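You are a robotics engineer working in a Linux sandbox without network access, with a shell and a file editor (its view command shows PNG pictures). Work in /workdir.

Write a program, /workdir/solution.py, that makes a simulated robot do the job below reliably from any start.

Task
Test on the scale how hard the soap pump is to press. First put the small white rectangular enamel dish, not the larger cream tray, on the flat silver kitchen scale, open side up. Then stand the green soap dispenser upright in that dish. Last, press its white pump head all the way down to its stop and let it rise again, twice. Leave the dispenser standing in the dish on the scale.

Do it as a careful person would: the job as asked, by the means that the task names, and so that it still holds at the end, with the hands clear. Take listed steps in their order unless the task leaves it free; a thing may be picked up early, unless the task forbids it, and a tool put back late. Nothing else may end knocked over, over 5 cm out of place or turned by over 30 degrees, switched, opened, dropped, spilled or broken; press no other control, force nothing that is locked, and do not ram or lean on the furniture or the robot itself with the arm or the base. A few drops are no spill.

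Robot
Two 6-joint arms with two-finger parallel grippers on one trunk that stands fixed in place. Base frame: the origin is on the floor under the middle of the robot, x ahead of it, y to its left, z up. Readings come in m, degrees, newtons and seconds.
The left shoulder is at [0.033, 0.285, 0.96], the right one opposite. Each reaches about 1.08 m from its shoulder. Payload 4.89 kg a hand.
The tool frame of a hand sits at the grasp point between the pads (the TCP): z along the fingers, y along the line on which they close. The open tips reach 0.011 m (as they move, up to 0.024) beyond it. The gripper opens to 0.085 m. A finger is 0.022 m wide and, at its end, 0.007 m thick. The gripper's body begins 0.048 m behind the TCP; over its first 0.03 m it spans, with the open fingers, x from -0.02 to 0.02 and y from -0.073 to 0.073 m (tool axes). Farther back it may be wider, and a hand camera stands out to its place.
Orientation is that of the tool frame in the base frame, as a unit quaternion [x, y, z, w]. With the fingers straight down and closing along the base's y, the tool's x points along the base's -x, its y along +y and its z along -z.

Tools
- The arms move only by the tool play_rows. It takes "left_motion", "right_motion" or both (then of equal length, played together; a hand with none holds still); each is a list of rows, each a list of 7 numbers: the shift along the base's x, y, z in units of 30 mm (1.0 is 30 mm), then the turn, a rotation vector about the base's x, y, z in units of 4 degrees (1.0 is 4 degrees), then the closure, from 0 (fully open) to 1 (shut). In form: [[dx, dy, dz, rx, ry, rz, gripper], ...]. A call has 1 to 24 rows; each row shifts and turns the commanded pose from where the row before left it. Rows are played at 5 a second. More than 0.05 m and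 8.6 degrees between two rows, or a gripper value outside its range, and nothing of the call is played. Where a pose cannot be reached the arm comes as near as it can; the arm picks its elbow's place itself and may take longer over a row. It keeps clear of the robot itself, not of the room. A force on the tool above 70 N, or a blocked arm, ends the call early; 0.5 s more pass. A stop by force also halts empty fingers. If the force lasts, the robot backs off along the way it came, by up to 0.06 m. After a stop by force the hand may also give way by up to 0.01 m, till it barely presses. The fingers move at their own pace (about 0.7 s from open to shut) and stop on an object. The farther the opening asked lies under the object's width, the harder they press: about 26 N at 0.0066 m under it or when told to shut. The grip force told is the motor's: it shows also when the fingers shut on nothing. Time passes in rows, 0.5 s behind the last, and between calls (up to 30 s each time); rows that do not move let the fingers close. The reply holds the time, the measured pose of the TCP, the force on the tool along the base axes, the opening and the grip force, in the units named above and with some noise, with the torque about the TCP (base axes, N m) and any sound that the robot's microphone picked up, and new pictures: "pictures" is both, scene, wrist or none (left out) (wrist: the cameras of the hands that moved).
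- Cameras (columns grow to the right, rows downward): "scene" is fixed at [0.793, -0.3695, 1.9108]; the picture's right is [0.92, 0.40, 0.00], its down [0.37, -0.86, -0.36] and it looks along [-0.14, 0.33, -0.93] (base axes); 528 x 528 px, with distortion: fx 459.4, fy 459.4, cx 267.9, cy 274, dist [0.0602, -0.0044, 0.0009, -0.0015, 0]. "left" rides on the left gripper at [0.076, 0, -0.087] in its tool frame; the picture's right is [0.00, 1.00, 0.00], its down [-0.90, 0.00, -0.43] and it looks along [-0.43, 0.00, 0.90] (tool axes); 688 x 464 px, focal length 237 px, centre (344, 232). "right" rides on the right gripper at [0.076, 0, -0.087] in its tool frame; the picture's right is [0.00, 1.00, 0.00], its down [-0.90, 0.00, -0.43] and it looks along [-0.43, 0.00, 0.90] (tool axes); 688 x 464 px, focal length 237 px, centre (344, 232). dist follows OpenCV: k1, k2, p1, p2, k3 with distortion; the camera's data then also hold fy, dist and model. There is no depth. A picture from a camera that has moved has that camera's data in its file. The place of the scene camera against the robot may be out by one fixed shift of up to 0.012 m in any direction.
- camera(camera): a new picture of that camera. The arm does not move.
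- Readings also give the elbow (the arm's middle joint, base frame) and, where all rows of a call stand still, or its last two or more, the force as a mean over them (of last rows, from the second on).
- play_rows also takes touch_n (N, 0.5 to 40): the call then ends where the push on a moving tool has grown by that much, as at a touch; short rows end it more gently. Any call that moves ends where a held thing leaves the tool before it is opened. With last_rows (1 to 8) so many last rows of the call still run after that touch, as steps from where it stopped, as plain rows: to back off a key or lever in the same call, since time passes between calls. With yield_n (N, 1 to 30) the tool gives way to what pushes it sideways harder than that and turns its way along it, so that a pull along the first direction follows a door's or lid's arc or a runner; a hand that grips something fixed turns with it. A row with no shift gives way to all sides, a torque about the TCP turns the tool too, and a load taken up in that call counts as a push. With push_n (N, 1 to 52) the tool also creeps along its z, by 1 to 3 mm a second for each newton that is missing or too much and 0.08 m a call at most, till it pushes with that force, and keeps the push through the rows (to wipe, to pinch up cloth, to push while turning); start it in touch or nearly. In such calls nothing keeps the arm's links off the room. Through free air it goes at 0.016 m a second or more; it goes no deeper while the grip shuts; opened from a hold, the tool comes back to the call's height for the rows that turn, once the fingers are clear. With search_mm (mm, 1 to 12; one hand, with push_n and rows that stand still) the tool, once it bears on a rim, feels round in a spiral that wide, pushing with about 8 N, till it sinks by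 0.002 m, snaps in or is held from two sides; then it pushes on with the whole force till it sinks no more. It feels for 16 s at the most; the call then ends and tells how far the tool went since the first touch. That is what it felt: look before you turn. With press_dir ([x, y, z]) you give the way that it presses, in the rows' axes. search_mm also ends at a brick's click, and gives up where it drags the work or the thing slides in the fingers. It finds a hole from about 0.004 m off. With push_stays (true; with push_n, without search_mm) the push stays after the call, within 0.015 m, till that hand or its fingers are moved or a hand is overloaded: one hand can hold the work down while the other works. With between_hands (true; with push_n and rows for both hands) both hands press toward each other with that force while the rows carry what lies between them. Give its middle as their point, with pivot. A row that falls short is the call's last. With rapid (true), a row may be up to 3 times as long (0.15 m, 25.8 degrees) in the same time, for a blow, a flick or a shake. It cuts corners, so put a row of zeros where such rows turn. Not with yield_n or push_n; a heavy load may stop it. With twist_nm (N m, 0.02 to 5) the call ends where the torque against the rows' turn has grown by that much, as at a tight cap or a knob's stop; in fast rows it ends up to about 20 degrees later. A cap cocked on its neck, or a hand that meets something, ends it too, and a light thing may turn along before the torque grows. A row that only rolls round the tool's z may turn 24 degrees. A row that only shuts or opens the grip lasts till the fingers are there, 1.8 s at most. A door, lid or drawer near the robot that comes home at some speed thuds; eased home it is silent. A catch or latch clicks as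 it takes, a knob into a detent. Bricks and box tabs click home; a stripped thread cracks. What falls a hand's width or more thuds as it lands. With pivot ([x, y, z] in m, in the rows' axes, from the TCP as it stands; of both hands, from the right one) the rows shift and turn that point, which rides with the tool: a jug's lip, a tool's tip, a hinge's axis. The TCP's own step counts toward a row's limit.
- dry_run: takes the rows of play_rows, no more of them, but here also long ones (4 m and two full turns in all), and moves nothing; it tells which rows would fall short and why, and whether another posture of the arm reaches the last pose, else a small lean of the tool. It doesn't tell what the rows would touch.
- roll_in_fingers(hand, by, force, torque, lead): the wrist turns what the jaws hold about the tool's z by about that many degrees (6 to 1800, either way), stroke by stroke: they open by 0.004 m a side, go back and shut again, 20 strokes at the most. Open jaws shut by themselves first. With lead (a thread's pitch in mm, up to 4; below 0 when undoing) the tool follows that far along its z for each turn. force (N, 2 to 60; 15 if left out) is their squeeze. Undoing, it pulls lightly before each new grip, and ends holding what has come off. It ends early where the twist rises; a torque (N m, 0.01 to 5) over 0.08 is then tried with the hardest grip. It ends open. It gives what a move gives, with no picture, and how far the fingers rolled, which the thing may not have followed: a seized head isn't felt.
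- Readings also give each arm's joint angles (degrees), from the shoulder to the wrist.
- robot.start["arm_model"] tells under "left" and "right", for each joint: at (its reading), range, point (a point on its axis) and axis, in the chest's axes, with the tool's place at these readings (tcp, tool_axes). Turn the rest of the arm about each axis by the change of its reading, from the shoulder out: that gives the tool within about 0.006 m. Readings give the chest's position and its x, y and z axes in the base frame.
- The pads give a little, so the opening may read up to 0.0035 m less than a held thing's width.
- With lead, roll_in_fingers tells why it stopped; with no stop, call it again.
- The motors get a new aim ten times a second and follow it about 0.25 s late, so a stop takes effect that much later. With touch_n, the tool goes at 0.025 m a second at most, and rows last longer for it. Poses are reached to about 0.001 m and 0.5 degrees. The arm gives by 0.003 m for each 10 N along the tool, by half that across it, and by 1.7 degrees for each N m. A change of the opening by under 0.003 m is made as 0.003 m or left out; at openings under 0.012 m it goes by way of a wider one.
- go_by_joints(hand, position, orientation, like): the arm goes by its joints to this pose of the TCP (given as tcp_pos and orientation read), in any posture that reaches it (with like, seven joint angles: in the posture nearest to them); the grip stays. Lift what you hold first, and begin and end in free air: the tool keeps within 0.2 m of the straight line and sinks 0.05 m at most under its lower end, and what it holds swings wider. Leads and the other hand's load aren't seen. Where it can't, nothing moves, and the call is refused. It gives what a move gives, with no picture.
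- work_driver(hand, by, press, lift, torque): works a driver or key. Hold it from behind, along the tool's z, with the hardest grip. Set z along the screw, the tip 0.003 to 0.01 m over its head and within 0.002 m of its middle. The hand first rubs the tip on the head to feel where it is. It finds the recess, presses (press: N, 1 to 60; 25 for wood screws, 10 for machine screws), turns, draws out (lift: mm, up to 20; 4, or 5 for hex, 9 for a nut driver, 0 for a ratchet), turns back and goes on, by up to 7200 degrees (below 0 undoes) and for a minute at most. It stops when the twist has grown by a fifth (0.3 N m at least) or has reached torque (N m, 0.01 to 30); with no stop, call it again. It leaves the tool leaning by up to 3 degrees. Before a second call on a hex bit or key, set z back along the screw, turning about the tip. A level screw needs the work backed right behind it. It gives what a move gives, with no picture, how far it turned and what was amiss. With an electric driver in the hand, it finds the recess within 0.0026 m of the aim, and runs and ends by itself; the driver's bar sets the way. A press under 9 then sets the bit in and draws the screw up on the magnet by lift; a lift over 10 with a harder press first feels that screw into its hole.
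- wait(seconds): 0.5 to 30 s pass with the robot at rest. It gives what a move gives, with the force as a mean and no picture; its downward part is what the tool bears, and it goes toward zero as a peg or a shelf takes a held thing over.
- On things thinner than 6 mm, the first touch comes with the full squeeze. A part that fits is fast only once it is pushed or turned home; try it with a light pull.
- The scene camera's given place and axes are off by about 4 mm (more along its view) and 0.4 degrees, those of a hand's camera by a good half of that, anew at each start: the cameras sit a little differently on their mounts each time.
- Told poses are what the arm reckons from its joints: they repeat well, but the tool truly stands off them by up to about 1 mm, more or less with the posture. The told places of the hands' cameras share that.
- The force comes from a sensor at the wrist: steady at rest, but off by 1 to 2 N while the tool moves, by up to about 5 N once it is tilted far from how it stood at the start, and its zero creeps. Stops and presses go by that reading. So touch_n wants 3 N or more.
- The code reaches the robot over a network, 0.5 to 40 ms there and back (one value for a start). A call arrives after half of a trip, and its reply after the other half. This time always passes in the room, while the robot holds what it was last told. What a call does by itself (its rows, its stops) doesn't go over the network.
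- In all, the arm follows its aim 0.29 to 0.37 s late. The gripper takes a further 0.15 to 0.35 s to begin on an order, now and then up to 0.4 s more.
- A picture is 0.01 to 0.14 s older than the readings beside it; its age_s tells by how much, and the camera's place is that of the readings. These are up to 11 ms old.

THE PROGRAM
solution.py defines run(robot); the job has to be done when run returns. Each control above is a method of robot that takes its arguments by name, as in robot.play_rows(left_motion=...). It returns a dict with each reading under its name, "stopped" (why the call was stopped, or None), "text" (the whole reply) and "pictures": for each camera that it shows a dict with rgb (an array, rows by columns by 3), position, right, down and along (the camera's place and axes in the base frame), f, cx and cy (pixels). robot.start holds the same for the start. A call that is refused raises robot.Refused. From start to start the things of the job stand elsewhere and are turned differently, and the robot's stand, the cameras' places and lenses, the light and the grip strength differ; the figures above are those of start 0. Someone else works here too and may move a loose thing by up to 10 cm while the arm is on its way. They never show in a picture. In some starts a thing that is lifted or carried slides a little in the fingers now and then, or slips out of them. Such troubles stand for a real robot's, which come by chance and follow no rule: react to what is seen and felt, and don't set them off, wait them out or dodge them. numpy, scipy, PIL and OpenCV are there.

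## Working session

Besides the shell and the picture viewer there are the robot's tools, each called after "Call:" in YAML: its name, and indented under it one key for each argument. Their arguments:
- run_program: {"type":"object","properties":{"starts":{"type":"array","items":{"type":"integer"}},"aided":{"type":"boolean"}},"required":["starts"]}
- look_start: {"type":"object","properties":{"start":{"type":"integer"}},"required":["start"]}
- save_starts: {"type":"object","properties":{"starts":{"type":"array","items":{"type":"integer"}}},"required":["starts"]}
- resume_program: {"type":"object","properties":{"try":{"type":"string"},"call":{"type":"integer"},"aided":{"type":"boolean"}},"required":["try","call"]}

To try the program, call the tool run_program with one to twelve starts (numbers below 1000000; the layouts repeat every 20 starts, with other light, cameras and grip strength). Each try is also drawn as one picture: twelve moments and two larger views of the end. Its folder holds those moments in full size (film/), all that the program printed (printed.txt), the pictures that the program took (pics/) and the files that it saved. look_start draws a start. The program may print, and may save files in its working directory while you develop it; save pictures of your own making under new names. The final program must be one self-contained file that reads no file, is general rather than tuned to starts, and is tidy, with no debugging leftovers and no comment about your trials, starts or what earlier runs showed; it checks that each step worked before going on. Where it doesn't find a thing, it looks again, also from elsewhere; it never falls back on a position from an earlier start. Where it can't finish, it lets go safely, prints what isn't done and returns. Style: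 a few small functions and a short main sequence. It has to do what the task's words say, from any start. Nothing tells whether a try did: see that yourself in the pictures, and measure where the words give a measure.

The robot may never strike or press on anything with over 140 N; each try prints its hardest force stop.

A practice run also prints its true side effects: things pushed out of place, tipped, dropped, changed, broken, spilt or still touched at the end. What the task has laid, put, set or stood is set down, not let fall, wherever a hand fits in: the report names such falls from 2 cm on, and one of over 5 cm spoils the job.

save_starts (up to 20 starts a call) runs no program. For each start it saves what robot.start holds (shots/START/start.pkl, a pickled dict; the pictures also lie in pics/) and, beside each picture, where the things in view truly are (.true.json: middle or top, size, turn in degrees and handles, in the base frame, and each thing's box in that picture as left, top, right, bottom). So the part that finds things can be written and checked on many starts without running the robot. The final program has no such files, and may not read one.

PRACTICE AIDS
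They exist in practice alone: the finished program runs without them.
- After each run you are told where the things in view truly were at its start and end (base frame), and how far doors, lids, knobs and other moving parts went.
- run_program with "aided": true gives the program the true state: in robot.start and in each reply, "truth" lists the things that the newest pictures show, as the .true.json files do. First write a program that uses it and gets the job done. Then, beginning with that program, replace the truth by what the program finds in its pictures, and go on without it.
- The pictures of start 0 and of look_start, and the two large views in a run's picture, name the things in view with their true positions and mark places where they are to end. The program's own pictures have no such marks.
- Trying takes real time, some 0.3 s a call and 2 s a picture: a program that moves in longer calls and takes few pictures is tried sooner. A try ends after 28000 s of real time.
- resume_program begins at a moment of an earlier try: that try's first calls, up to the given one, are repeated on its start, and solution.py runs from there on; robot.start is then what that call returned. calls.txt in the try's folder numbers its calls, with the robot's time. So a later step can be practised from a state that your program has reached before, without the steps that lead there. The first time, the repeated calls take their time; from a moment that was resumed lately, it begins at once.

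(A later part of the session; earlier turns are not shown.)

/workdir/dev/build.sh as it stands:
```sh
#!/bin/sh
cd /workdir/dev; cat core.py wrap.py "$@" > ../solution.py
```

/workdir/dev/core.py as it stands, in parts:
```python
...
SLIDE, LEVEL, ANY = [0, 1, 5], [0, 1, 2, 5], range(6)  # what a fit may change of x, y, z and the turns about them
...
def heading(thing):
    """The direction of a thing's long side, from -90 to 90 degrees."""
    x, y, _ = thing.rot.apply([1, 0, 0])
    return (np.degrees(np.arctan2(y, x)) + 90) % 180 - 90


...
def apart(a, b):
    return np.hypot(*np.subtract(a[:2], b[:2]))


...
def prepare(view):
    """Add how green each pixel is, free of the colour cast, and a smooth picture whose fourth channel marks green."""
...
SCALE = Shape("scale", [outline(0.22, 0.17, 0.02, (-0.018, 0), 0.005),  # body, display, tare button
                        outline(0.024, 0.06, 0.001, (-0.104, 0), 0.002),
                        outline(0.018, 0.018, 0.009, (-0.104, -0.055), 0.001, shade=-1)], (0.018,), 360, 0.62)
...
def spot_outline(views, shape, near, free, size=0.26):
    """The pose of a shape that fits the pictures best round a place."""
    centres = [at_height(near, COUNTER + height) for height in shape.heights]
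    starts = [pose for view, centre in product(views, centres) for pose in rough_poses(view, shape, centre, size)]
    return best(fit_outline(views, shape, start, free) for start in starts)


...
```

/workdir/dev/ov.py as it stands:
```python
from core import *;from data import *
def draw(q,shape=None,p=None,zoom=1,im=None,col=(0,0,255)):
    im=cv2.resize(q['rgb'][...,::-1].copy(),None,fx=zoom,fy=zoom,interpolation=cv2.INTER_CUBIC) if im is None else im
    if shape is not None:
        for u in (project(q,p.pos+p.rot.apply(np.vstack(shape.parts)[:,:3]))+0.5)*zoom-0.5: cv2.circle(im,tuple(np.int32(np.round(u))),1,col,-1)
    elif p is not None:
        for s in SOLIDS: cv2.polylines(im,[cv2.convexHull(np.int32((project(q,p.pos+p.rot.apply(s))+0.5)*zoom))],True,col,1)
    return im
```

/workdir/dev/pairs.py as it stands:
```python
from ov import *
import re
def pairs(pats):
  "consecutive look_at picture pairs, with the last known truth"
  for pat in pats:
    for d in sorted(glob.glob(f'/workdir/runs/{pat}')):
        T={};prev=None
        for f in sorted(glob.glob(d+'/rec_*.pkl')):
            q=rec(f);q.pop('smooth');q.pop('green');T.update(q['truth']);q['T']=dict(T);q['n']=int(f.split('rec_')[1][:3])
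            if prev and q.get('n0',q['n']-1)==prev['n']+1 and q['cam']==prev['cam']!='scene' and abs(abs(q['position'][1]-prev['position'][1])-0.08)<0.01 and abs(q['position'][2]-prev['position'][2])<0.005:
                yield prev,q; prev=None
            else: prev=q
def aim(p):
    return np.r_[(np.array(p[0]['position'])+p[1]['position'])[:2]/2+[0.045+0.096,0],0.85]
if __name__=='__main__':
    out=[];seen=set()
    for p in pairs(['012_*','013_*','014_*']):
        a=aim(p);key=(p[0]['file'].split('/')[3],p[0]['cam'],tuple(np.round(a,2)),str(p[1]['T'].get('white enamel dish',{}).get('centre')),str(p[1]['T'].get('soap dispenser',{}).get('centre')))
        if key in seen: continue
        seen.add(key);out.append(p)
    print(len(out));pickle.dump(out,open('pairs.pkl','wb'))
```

```bash
cd /workdir/dev; cat > t26.py <<'E'
from pairs import *
from multiprocessing import Pool
cv2.setNumThreads(1)
def sel():
    for p in pairs(['030_*','032_*','014_*','033_start6[89]','033_start70']):
        T=p[1]['T']
        if T['white enamel dish']['centre'][2]>0.888 and apart(aim(p),T['kitchen scale pan']['top'])<0.03: yield p
P=list(sel())
def one(i):
    p=P[i];v=[prepare(x) for x in p];T=p[1]['T'];c=np.array(T['kitchen scale pan']['top'])
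    g=spot_outline(v,SCALE,c,LEVEL)
    return round(g.score,2),p[0]['file'][14:45],(g.pos-c).round(3),round(heading(g))
with Pool() as pool: R=pool.map(one,range(len(P)))
print(len(R))
for r in sorted(R,key=lambda r:r[0])[:10]: print(*r)
print(max(np.hypot(*r[2][:2]) for r in R))
E
time python t26.py; cat summ.py
```

```text
76
0.63 014_start25/rec_035_right.pkl [ 0.002 -0.004 -0.001] 0
0.63 014_start25/rec_062_right.pkl [ 0.003 -0.003 -0.006] 0
0.66 030_start105/rec_077_right.pkl [-0.    -0.005  0.002] 0
0.67 033_start69/rec_056_right.pkl [-0.002  0.001 -0.001] 0
0.67 033_start69/rec_074_right.pkl [-0.002  0.001 -0.001] 0
0.67 033_start69/rec_099_right.pkl [-0.002 -0.    -0.002] 0
0.68 033_start69/rec_064_right.pkl [-0.002  0.001 -0.001] 0
0.69 033_start68/rec_104_left.pkl [ 0.001 -0.004 -0.009] 0
0.7 032_start64/rec_088_right.pkl [-0.005 -0.001  0.006] 0
0.7 033_start68/rec_129_left.pkl [ 0.001 -0.004 -0.007] 0
0.00806225774829855
import sys,glob,re,numpy as np
S={}
for d in sorted(sum([glob.glob(p) for p in sys.argv[1:]],[])):
    L=open(d+'/log.txt').read().splitlines();o=d.split('/')[-1]
    for l in L:
        m=re.match(r'\s*(\d+) \d+s (\w) \[(.*?)\] F \[(.*?)\] g (\S+) \{.touch_n.: 4',l)
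        if m:o+=f' | {m[2]} z{m[3].split()[-1]} g{m[5]}'
        if l.startswith('!!!!'):o+=' '+l[3:60]
        if 'held thing' in l:o+=' LEFT@'+l[:4]
        m=re.match(r'\s+(\w+) (\w+) \[.*? t(\d+) s([\d.-]+)( ERR \[(.*?)\])?',l)
        if m: S.setdefault((m[1],m[2],prev if m[1]=='spot_outline' else ''),[]).append((float(m[4]),int(m[3]),np.abs(eval(m[6] or '0,0')).max()))
        if ' pic ' in l: prev=l.split()[2]
    print(o)
for k,v in S.items():
    v=np.array(v);print(k,len(v),'score',v[:,0].min(),np.median(v[:,0]),'tilt',v[:,1].max(),'err',v[:,2].max())
real	1m48.896s
user	2m48.406s
sys	0m3.831s
```

```bash
cd /workdir/dev; sh build.sh stale.py; python -c "import ast;ast.parse(open('../solution.py').read())"
```

```text
(no output)
```

Call:
run_program:
  starts: [63]
  aided: true

```text
start 63: the program ran to its end; ended at 284 s after 140 calls; force stops 0; side effects: none; picture: runs/034_start63/film.png
truly, at the start (base frame, m): white enamel dish middle [0.72, -0.293, 0.883], turned -91.0 degrees; kitchen scale pan top [0.648, 0.13, 0.868], turned -90.0 degrees; soap dispenser middle [0.688, 0.396, 0.918], turned -57.0 degrees; soap dispenser pump middle [0.683, 0.404, 1.008], slid to -0.0 (shut 0.0, open 0.013); glass tumbler middle [0.546, -0.218, 0.901], turned -90.0 degrees
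truly, at the end (base frame, m): white enamel dish middle [0.65, 0.126, 0.891], turned -89.0 degrees; kitchen scale pan top [0.648, 0.13, 0.868], turned -90.0 degrees; soap dispenser middle [0.654, 0.125, 0.94], turned -3.0 degrees; soap dispenser pump middle [0.644, 0.126, 1.03], slid to -0.0 (shut 0.0, open 0.013); glass tumbler middle [0.553, -0.304, 0.901], turned -90.0 degrees; glass tumbler middle [0.546, -0.218, 0.901], turned -90.0 degrees; tap spout middle [0.81, -0.526, 1.194], turned to 0.0 degrees (shut 0.0, open -55.0)
truly, parts that move: soap dispenser pump slides from 0 (shut) to 13 (open) mm: -0 at the start, -0 to 13 on the way, -0 at the end; tap spout turns from 0 (shut) to -55 (open) degrees: 0 at the start, 0 to 0 on the way, 0 at the end; kitchen scale tare button slides from 0 (shut) to 2 (open) mm: -0 at the start, -0 to -0 on the way, -0 at the end; top linen unit drawer slides from 0 (shut) to 495 (open) mm: 0 at the start, 0 to 0 on the way, 0 at the end; water heat dial turns from 0 (shut) to 120 (open) degrees: 0 at the start, 0 to 0 on the way, 0 at the end; blue spray trigger turns from 0 (shut) to 20 (open) degrees: -0 at the start, -0 to -0 on the way, -0 at the end; green spray trigger turns from 0 (shut) to 20 (open) degrees: -0 at the start, -0 to -0 on the way, -0 at the end; tap lever turns from 0 (shut) to 50 (open) degrees: 0 at the start, 0 to 0 on the way, 0 at the end
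Setback in putting the dish on the scale: the scale seems to have moved.
Done. The pump reached its stop at no more than 16 N.
```

```bash
cd /workdir; cp dev/core.py dev/core_v8.py; cp dev/core.py solution.py; python -m pyflakes solution.py 2>&1 | head; awk 'length>120' solution.py | wc -l; grep -n -i -E "start [0-9]|trial|debug|open\(|pickle|truth" solution.py; python - <<'E'
import ast,re
s=open('/workdir/solution.py').read();t=ast.parse(s)
names=set()
for n in ast.walk(t):
    if isinstance(n,(ast.FunctionDef,ast.ClassDef)): names.add(n.name)
for n in t.body:
    if isinstance(n,ast.Assign):
        for x in ast.walk(n.targets[0]):
            if isinstance(x,ast.Name): names.add(x.id)
print([n for n in names if len(re.findall(r'\b'+n+r'\b',s))<2])
E
md5sum solution.py
```

```text
python3.13: No module named pyflakes
0
['__init__', 'run']
fe51261de7580a57811b293accb4dda2  solution.py
```

Call:
run_program:
  starts: [300,301,302,303,304,305,306,307,308,309]

```text
start 300: the program ran to its end; ended at 208 s after 109 calls; force stops 0; side effects: none; picture: runs/035_start300/film.png
truly, at the start (base frame, m): white enamel dish middle [0.77, -0.343, 0.883], turned -91.0 degrees; kitchen scale pan top [0.698, 0.08, 0.868], turned -90.0 degrees; soap dispenser middle [0.868, 0.283, 0.918], turned -56.0 degrees; soap dispenser pump middle [0.863, 0.291, 1.008], slid to -0.0 (shut 0.0, open 0.013); glass tumbler middle [0.596, -0.268, 0.901], turned -90.0 degrees
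truly, at the end (base frame, m): white enamel dish middle [0.7, 0.076, 0.891], turned -90.0 degrees; kitchen scale pan top [0.698, 0.08, 0.868], turned -90.0 degrees; soap dispenser middle [0.702, 0.076, 0.94], turned -1.0 degrees; soap dispenser pump middle [0.692, 0.076, 1.03], slid to -0.0 (shut 0.0, open 0.013); glass tumbler middle [0.603, -0.354, 0.901], turned -90.0 degrees; glass tumbler middle [0.596, -0.268, 0.901], turned -90.0 degrees
truly, parts that move: soap dispenser pump slides from 0 (shut) to 13 (open) mm: -0 at the start, -0 to 13 on the way, -0 at the end; kitchen scale tare button slides from 0 (shut) to 2 (open) mm: -0 at the start, -0 to -0 on the way, -0 at the end; top linen unit drawer slides from 0 (shut) to 495 (open) mm: 0 at the start, 0 to 0 on the way, 0 at the end; tap spout turns from 0 (shut) to -55 (open) degrees: 0 at the start, 0 to 0 on the way, 0 at the end; water heat dial turns from 0 (shut) to 120 (open) degrees: 0 at the start, 0 to 0 on the way, 0 at the end; blue spray trigger turns from 0 (shut) to 20 (open) degrees: -0 at the start, -0 to -0 on the way, -0 at the end; tap lever turns from 0 (shut) to 50 (open) degrees: 0 at the start, 0 to 0 on the way, 0 at the end; rinse water key slides from 0 (shut) to 3 (open) mm: -0 at the start, -0 to -0 on the way, -0 at the end
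Done. The pump reached its stop at no more than 16 N.

start 301: the program ran to its end; ended at 203 s after 91 calls; force stops 0; side effects: none; picture: runs/035_start301/film.png
truly, at the start (base frame, m): white enamel dish middle [0.77, -0.293, 0.883], turned -91.0 degrees; kitchen scale pan top [0.698, 0.13, 0.868], turned -90.0 degrees; soap dispenser middle [0.762, 0.279, 0.918], turned 136.0 degrees; soap dispenser pump middle [0.769, 0.272, 1.008], slid to -0.0 (shut 0.0, open 0.013); glass tumbler middle [0.596, -0.218, 0.901], turned -90.0 degrees; glass tumbler middle [0.602, -0.304, 0.901], turned -90.0 degrees
truly, at the end (base frame, m): white enamel dish middle [0.698, 0.123, 0.891], turned -90.0 degrees; kitchen scale pan top [0.698, 0.13, 0.868], turned -90.0 degrees; soap dispenser middle [0.695, 0.12, 0.94], turned 173.0 degrees; soap dispenser pump middle [0.704, 0.119, 1.03], slid to -0.0 (shut 0.0, open 0.013); glass tumbler middle [0.602, -0.304, 0.901], turned -90.0 degrees; glass tumbler middle [0.596, -0.218, 0.901], turned -90.0 degrees
truly, parts that move: soap dispenser pump slides from 0 (shut) to 13 (open) mm: -0 at the start, -0 to 13 on the way, -0 at the end; kitchen scale tare button slides from 0 (shut) to 2 (open) mm: -0 at the start, -0 to -0 on the way, -0 at the end; top linen unit drawer slides from 0 (shut) to 495 (open) mm: 0 at the start, 0 to 0 on the way, 0 at the end; tap spout turns from 0 (shut) to -55 (open) degrees: 0 at the start, 0 to 0 on the way, 0 at the end; blue spray trigger turns from 0 (shut) to 20 (open) degrees: -0 at the start, -0 to -0 on the way, -0 at the end; green spray trigger turns from 0 (shut) to 20 (open) degrees: -0 at the start, -0 to -0 on the way, -0 at the end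; tap lever turns from 0 (shut) to 50 (open) degrees: 0 at the start, 0 to 0 on the way, 0 at the end; water heat dial turns from 0 (shut) to 120 (open) degrees: 0 at the start, 0 to 0 on the way, 0 at the end
Done. The pump reached its stop at no more than 16 N.

start 302: the program ran to its end; ended at 198 s after 92 calls; force stops 0; side effects: none; picture: runs/035_start302/film.png
truly, at the start (base frame, m): white enamel dish middle [0.77, -0.293, 0.883], turned -91.0 degrees; kitchen scale pan top [0.698, 0.13, 0.868], turned -90.0 degrees; soap dispenser middle [0.617, 0.364, 0.918], turned 56.0 degrees; soap dispenser pump middle [0.612, 0.356, 1.008], slid to -0.0 (shut 0.0, open 0.013); kitchen scale tare button middle [0.594, 0.075, 0.869], slid to -0.0 (shut 0.0, open 0.002); kitchen scale middle [0.68, 0.13, 0.859], turned -90.0 degrees
truly, at the end (base frame, m): white enamel dish middle [0.701, 0.123, 0.891], turned -89.0 degrees; kitchen scale pan top [0.698, 0.13, 0.868], turned -90.0 degrees; soap dispenser middle [0.698, 0.123, 0.94], turned 9.0 degrees; soap dispenser pump middle [0.688, 0.122, 1.03], slid to -0.0 (shut 0.0, open 0.013); glass tumbler middle [0.602, -0.304, 0.901], turned -90.0 degrees; glass tumbler middle [0.596, -0.218, 0.901], turned -90.0 degrees
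truly, parts that move: soap dispenser pump slides from 0 (shut) to 13 (open) mm: -0 at the start, -0 to 13 on the way, -0 at the end; kitchen scale tare button slides from 0 (shut) to 2 (open) mm: -0 at the start, -0 to -0 on the way, -0 at the end; top linen unit drawer slides from 0 (shut) to 495 (open) mm: 0 at the start, 0 to 0 on the way, 0 at the end; water heat dial turns from 0 (shut) to 120 (open) degrees: 0 at the start, 0 to 0 on the way, 0 at the end; blue spray trigger turns from 0 (shut) to 20 (open) degrees: -0 at the start, -0 to -0 on the way, -0 at the end; pure water key slides from 0 (shut) to 3 (open) mm: -0 at the start, -0 to -0 on the way, -0 at the end; tap spout turns from 0 (shut) to -55 (open) degrees: 0 at the start, 0 to 0 on the way, 0 at the end; tap lever turns from 0 (shut) to 50 (open) degrees: 0 at the start, 0 to 0 on the way, 0 at the end
Done. The pump reached its stop at no more than 16 N.

start 303: the program ran to its end; ended at 211 s after 95 calls; force stops 0; side effects: none; picture: runs/035_start303/film.png
truly, at the start (base frame, m): white enamel dish middle [0.72, -0.293, 0.883], turned -91.0 degrees; kitchen scale pan top [0.648, 0.13, 0.868], turned -90.0 degrees; soap dispenser middle [0.688, 0.396, 0.918], turned -57.0 degrees; soap dispenser pump middle [0.683, 0.404, 1.008], slid to -0.0 (shut 0.0, open 0.013); glass tumbler middle [0.546, -0.218, 0.901], turned -90.0 degrees; glass tumbler middle [0.553, -0.304, 0.901], turned -90.0 degrees; tall white cup middle [0.686, -0.115, 0.909], turned -90.0 degrees; kitchen scale tare button middle [0.544, 0.075, 0.869], slid to -0.0 (shut 0.0, open 0.002); kitchen scale middle [0.63, 0.13, 0.859], turned -90.0 degrees; wire draining rack middle [0.673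, -0.27, 0.853], turned -90.0 degrees; tall white cup middle [0.786, -0.115, 0.909], turned -90.0 degrees; cream enamel tray middle [0.717, -0.268, 0.877], turned -89.0 degrees
truly, at the end (base frame, m): white enamel dish middle [0.65, 0.129, 0.891], turned -90.0 degrees; kitchen scale pan top [0.648, 0.13, 0.868], turned -90.0 degrees; soap dispenser middle [0.653, 0.127, 0.94], turned 0.0 degrees; soap dispenser pump middle [0.643, 0.127, 1.03], slid to -0.0 (shut 0.0, open 0.013); glass tumbler middle [0.553, -0.304, 0.901], turned -90.0 degrees; glass tumbler middle [0.546, -0.218, 0.901], turned -90.0 degrees; tap spout middle [0.81, -0.526, 1.194], turned to 0.0 degrees (shut 0.0, open -55.0)
truly, parts that move: soap dispenser pump slides from 0 (shut) to 13 (open) mm: -0 at the start, -0 to 13 on the way, -0 at the end; kitchen scale tare button slides from 0 (shut) to 2 (open) mm: -0 at the start, -0 to -0 on the way, -0 at the end; tap spout turns from 0 (shut) to -55 (open) degrees: 0 at the start, 0 to 0 on the way, 0 at the end; top linen unit drawer slides from 0 (shut) to 495 (open) mm: 0 at the start, 0 to 0 on the way, 0 at the end; water heat dial turns from 0 (shut) to 120 (open) degrees: 0 at the start, 0 to 0 on the way, 0 at the end; blue spray trigger turns from 0 (shut) to 20 (open) degrees: -0 at the start, -0 to -0 on the way, -0 at the end; tap lever turns from 0 (shut) to 50 (open) degrees: 0 at the start, 0 to 0 on the way, 0 at the end; rinse water key slides from 0 (shut) to 3 (open) mm: -0 at the start, -0 to -0 on the way, -0 at the end
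Done. The pump reached its stop at no more than 20 N.

start 304: the program ran to its end; ended at 200 s after 104 calls; force stops 0; side effects: none; picture: runs/035_start304/film.png
truly, at the start (base frame, m): white enamel dish middle [0.77, -0.343, 0.883], turned -91.0 degrees; kitchen scale pan top [0.698, 0.08, 0.868], turned -90.0 degrees; soap dispenser middle [0.794, 0.23, 0.918], turned -114.0 degrees; soap dispenser pump middle [0.798, 0.239, 1.008], slid to -0.0 (shut 0.0, open 0.013); glass tumbler middle [0.596, -0.268, 0.901], turned -90.0 degrees; glass tumbler middle [0.602, -0.354, 0.901], turned -90.0 degrees; tall white cup middle [0.736, -0.165, 0.909], turned -90.0 degrees; kitchen scale tare button middle [0.594, 0.025, 0.869], slid to -0.0 (shut 0.0, open 0.002)
truly, at the end (base frame, m): white enamel dish middle [0.699, 0.077, 0.891], turned -90.0 degrees; kitchen scale pan top [0.698, 0.08, 0.868], turned -90.0 degrees; soap dispenser middle [0.699, 0.079, 0.94], turned -177.0 degrees; soap dispenser pump middle [0.709, 0.08, 1.03], slid to -0.0 (shut 0.0, open 0.013); glass tumbler middle [0.602, -0.354, 0.901], turned -90.0 degrees; glass tumbler middle [0.596, -0.268, 0.901], turned -90.0 degrees
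truly, parts that move: soap dispenser pump slides from 0 (shut) to 13 (open) mm: -0 at the start, -0 to 13 on the way, -0 at the end; kitchen scale tare button slides from 0 (shut) to 2 (open) mm: -0 at the start, -0 to -0 on the way, -0 at the end; top linen unit drawer slides from 0 (shut) to 495 (open) mm: 0 at the start, 0 to 0 on the way, 0 at the end; tap spout turns from 0 (shut) to -55 (open) degrees: 0 at the start, 0 to 0 on the way, 0 at the end; blue spray trigger turns from 0 (shut) to 20 (open) degrees: -0 at the start, -0 to -0 on the way, -0 at the end; green spray trigger turns from 0 (shut) to 20 (open) degrees: -0 at the start, -0 to -0 on the way, -0 at the end; tap lever turns from 0 (shut) to 50 (open) degrees: 0 at the start, 0 to 0 on the way, 0 at the end; water heat dial turns from 0 (shut) to 120 (open) degrees: 0 at the start, 0 to 0 on the way, 0 at the end
Done. The pump reached its stop at no more than 20 N.

start 305: the program ran to its end; ended at 205 s after 135 calls; force stops 0; side effects: none; picture: runs/035_start305/film.png
truly, at the start (base frame, m): white enamel dish middle [0.77, -0.393, 0.883], turned -91.0 degrees; kitchen scale pan top [0.698, 0.03, 0.868], turned -90.0 degrees; soap dispenser middle [0.703, 0.289, 0.918], turned 67.0 degrees; soap dispenser pump middle [0.699, 0.28, 1.008], slid to -0.0 (shut 0.0, open 0.013); glass tumbler middle [0.596, -0.318, 0.901], turned -90.0 degrees; glass tumbler middle [0.602, -0.404, 0.901], turned -90.0 degrees
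truly, at the end (base frame, m): white enamel dish middle [0.7, 0.029, 0.891], turned -90.0 degrees; kitchen scale pan top [0.698, 0.03, 0.868], turned -90.0 degrees; soap dispenser middle [0.699, 0.029, 0.94], turned 9.0 degrees; soap dispenser pump middle [0.689, 0.028, 1.03], slid to -0.0 (shut 0.0, open 0.013); glass tumbler middle [0.602, -0.404, 0.901], turned -90.0 degrees; glass tumbler middle [0.596, -0.318, 0.901], turned -90.0 degrees
truly, parts that move: soap dispenser pump slides from 0 (shut) to 13 (open) mm: -0 at the start, -0 to 13 on the way, -0 at the end; kitchen scale tare button slides from 0 (shut) to 2 (open) mm: -0 at the start, -0 to -0 on the way, -0 at the end; top linen unit drawer slides from 0 (shut) to 495 (open) mm: 0 at the start, 0 to 0 on the way, 0 at the end; tap spout turns from 0 (shut) to -55 (open) degrees: 0 at the start, 0 to 0 on the way, 0 at the end; water heat dial turns from 0 (shut) to 120 (open) degrees: 0 at the start, 0 to 0 on the way, 0 at the end; blue spray trigger turns from 0 (shut) to 20 (open) degrees: -0 at the start, -0 to -0 on the way, -0 at the end; tap lever turns from 0 (shut) to 50 (open) degrees: 0 at the start, 0 to 0 on the way, 0 at the end; rinse water key slides from 0 (shut) to 3 (open) mm: -0 at the start, -0 to -0 on the way, -0 at the end
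Done. The pump reached its stop at no more than 16 N.

start 306: the program ran to its end; ended at 207 s after 107 calls; force stops 0; side effects: none; picture: runs/035_start306/film.png
truly, at the start (base frame, m): white enamel dish middle [0.77, -0.343, 0.883], turned -91.0 degrees; kitchen scale pan top [0.698, 0.08, 0.868], turned -90.0 degrees; soap dispenser middle [0.584, 0.326, 0.918], turned -56.0 degrees; soap dispenser pump middle [0.579, 0.334, 1.008], slid to -0.0 (shut 0.0, open 0.013); glass tumbler middle [0.596, -0.268, 0.901], turned -90.0 degrees; glass tumbler middle [0.602, -0.354, 0.901], turned -90.0 degrees
truly, at the end (base frame, m): white enamel dish middle [0.699, 0.074, 0.891], turned -90.0 degrees; kitchen scale pan top [0.698, 0.08, 0.868], turned -90.0 degrees; soap dispenser middle [0.699, 0.07, 0.94], turned -4.0 degrees; soap dispenser pump middle [0.689, 0.071, 1.03], slid to -0.0 (shut 0.0, open 0.013); glass tumbler middle [0.602, -0.354, 0.901], turned -90.0 degrees; glass tumbler middle [0.596, -0.268, 0.901], turned -90.0 degrees
truly, parts that move: soap dispenser pump slides from 0 (shut) to 13 (open) mm: -0 at the start, -0 to 13 on the way, -0 at the end; kitchen scale tare button slides from 0 (shut) to 2 (open) mm: -0 at the start, -0 to -0 on the way, -0 at the end; top linen unit drawer slides from 0 (shut) to 495 (open) mm: 0 at the start, 0 to 0 on the way, 0 at the end; tap spout turns from 0 (shut) to -55 (open) degrees: 0 at the start, 0 to 0 on the way, 0 at the end; blue spray trigger turns from 0 (shut) to 20 (open) degrees: -0 at the start, -0 to -0 on the way, -0 at the end; tap lever turns from 0 (shut) to 50 (open) degrees: 0 at the start, 0 to 0 on the way, 0 at the end; water heat dial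 turns from 0 (shut) to 120 (open) degrees: 0 at the start, 0 to 0 on the way, 0 at the end; rinse water key slides from 0 (shut) to 3 (open) mm: -0 at the start, -0 to -0 on the way, -0 at the end
Done. The pump reached its stop at no more than 16 N.

start 307: the program ran to its end; ended at 217 s after 100 calls; force stops 0; side effects: none; picture: runs/035_start307/film.png
truly, at the start (base frame, m): white enamel dish middle [0.82, -0.293, 0.883], turned -91.0 degrees; kitchen scale pan top [0.748, 0.13, 0.868], turned -90.0 degrees; soap dispenser middle [0.891, 0.337, 0.918], turned -72.0 degrees; soap dispenser pump middle [0.888, 0.346, 1.008], slid to -0.0 (shut 0.0, open 0.013); glass tumbler middle [0.646, -0.218, 0.901], turned -90.0 degrees; glass tumbler middle [0.653, -0.304, 0.901], turned -90.0 degrees; tall white cup middle [0.786, -0.115, 0.909], turned -90.0 degrees
truly, at the end (base frame, m): white enamel dish middle [0.75, 0.128, 0.891], turned -69.0 degrees; kitchen scale pan top [0.748, 0.13, 0.868], turned -90.0 degrees; soap dispenser middle [0.749, 0.128, 0.94], turned 16.0 degrees; soap dispenser pump middle [0.74, 0.125, 1.03], slid to -0.0 (shut 0.0, open 0.013); glass tumbler middle [0.653, -0.304, 0.901], turned -90.0 degrees; glass tumbler middle [0.646, -0.218, 0.901], turned -90.0 degrees
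truly, parts that move: soap dispenser pump slides from 0 (shut) to 13 (open) mm: -0 at the start, -0 to 13 on the way, -0 at the end; kitchen scale tare button slides from 0 (shut) to 2 (open) mm: -0 at the start, -0 to -0 on the way, -0 at the end; top linen unit drawer slides from 0 (shut) to 495 (open) mm: 0 at the start, 0 to 0 on the way, 0 at the end; tap spout turns from 0 (shut) to -55 (open) degrees: 0 at the start, 0 to 0 on the way, 0 at the end; water heat dial turns from 0 (shut) to 120 (open) degrees: 0 at the start, 0 to 0 on the way, 0 at the end; blue spray trigger turns from 0 (shut) to 20 (open) degrees: -0 at the start, -0 to -0 on the way, -0 at the end; pure water key slides from 0 (shut) to 3 (open) mm: -0 at the start, -0 to -0 on the way, -0 at the end; tap lever turns from 0 (shut) to 50 (open) degrees: 0 at the start, 0 to 0 on the way, 0 at the end
Done. The pump reached its stop at no more than 20 N.

start 308: the program ran to its end; ended at 202 s after 96 calls; force stops 0; side effects: none; picture: runs/035_start308/film.png
truly, at the start (base frame, m): white enamel dish middle [0.72, -0.393, 0.883], turned -91.0 degrees; kitchen scale pan top [0.648, 0.03, 0.868], turned -90.0 degrees; soap dispenser middle [0.842, 0.21, 0.918], turned -122.0 degrees; soap dispenser pump middle [0.847, 0.218, 1.008], slid to -0.0 (shut 0.0, open 0.013); glass tumbler middle [0.546, -0.318, 0.901], turned -90.0 degrees; kitchen scale middle [0.63, 0.03, 0.859], turned -90.0 degrees; kitchen scale tare button middle [0.544, -0.025, 0.869], slid to -0.0 (shut 0.0, open 0.002); glass tumbler middle [0.552, -0.404, 0.901], turned -90.0 degrees; tall white cup middle [0.686, -0.215, 0.909], turned -90.0 degrees
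truly, at the end (base frame, m): white enamel dish middle [0.649, 0.025, 0.891], turned -90.0 degrees; kitchen scale pan top [0.648, 0.03, 0.868], turned -90.0 degrees; soap dispenser middle [0.649, 0.02, 0.94], turned -179.0 degrees; soap dispenser pump middle [0.659, 0.02, 1.03], slid to -0.0 (shut 0.0, open 0.013); glass tumbler middle [0.552, -0.404, 0.901], turned -90.0 degrees; glass tumbler middle [0.546, -0.318, 0.901], turned -90.0 degrees
truly, parts that move: soap dispenser pump slides from 0 (shut) to 13 (open) mm: -0 at the start, -0 to 13 on the way, -0 at the end; kitchen scale tare button slides from 0 (shut) to 2 (open) mm: -0 at the start, -0 to -0 on the way, -0 at the end; top linen unit drawer slides from 0 (shut) to 495 (open) mm: 0 at the start, 0 to 0 on the way, 0 at the end; tap spout turns from 0 (shut) to -55 (open) degrees: 0 at the start, 0 to 0 on the way, 0 at the end; water heat dial turns from 0 (shut) to 120 (open) degrees: 0 at the start, 0 to 0 on the way, 0 at the end; blue spray trigger turns from 0 (shut) to 20 (open) degrees: -0 at the start, -0 to -0 on the way, -0 at the end; pure water key slides from 0 (shut) to 3 (open) mm: -0 at the start, -0 to -0 on the way, -0 at the end; tap lever turns from 0 (shut) to 50 (open) degrees: 0 at the start, 0 to 0 on the way, 0 at the end
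Done. The pump reached its stop at no more than 16 N.

start 309: the program ran to its end; ended at 203 s after 119 calls; force stops 0; side effects: none; picture: runs/035_start309/film.png
truly, at the start (base frame, m): white enamel dish middle [0.77, -0.343, 0.883], turned -91.0 degrees; kitchen scale pan top [0.698, 0.08, 0.868], turned -90.0 degrees; soap dispenser middle [0.77, 0.28, 0.918], turned -158.0 degrees; soap dispenser pump middle [0.779, 0.283, 1.008], slid to -0.0 (shut 0.0, open 0.013); glass tumbler middle [0.596, -0.268, 0.901], turned -90.0 degrees; glass tumbler middle [0.602, -0.354, 0.901], turned -90.0 degrees
truly, at the end (base frame, m): white enamel dish middle [0.699, 0.079, 0.891], turned -90.0 degrees; kitchen scale pan top [0.698, 0.08, 0.868], turned -90.0 degrees; soap dispenser middle [0.699, 0.079, 0.94], turned 179.0 degrees; soap dispenser pump middle [0.709, 0.079, 1.03], slid to -0.0 (shut 0.0, open 0.013); glass tumbler middle [0.602, -0.354, 0.901], turned -90.0 degrees; glass tumbler middle [0.596, -0.268, 0.901], turned -90.0 degrees
truly, parts that move: soap dispenser pump slides from 0 (shut) to 13 (open) mm: -0 at the start, -0 to 13 on the way, -0 at the end; kitchen scale tare button slides from 0 (shut) to 2 (open) mm: -0 at the start, -0 to -0 on the way, -0 at the end; top linen unit drawer slides from 0 (shut) to 495 (open) mm: 0 at the start, 0 to 0 on the way, 0 at the end; water heat dial turns from 0 (shut) to 120 (open) degrees: 0 at the start, 0 to 0 on the way, 0 at the end; blue spray trigger turns from 0 (shut) to 20 (open) degrees: -0 at the start, -0 to -0 on the way, -0 at the end; green spray trigger turns from 0 (shut) to 20 (open) degrees: -0 at the start, -0 to -0 on the way, -0 at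 the end; tap spout turns from 0 (shut) to -55 (open) degrees: 0 at the start, 0 to 0 on the way, 0 at the end; tap lever turns from 0 (shut) to 50 (open) degrees: 0 at the start, 0 to 0 on the way, 0 at the end
Done. The pump reached its stop at no more than 16 N.
```

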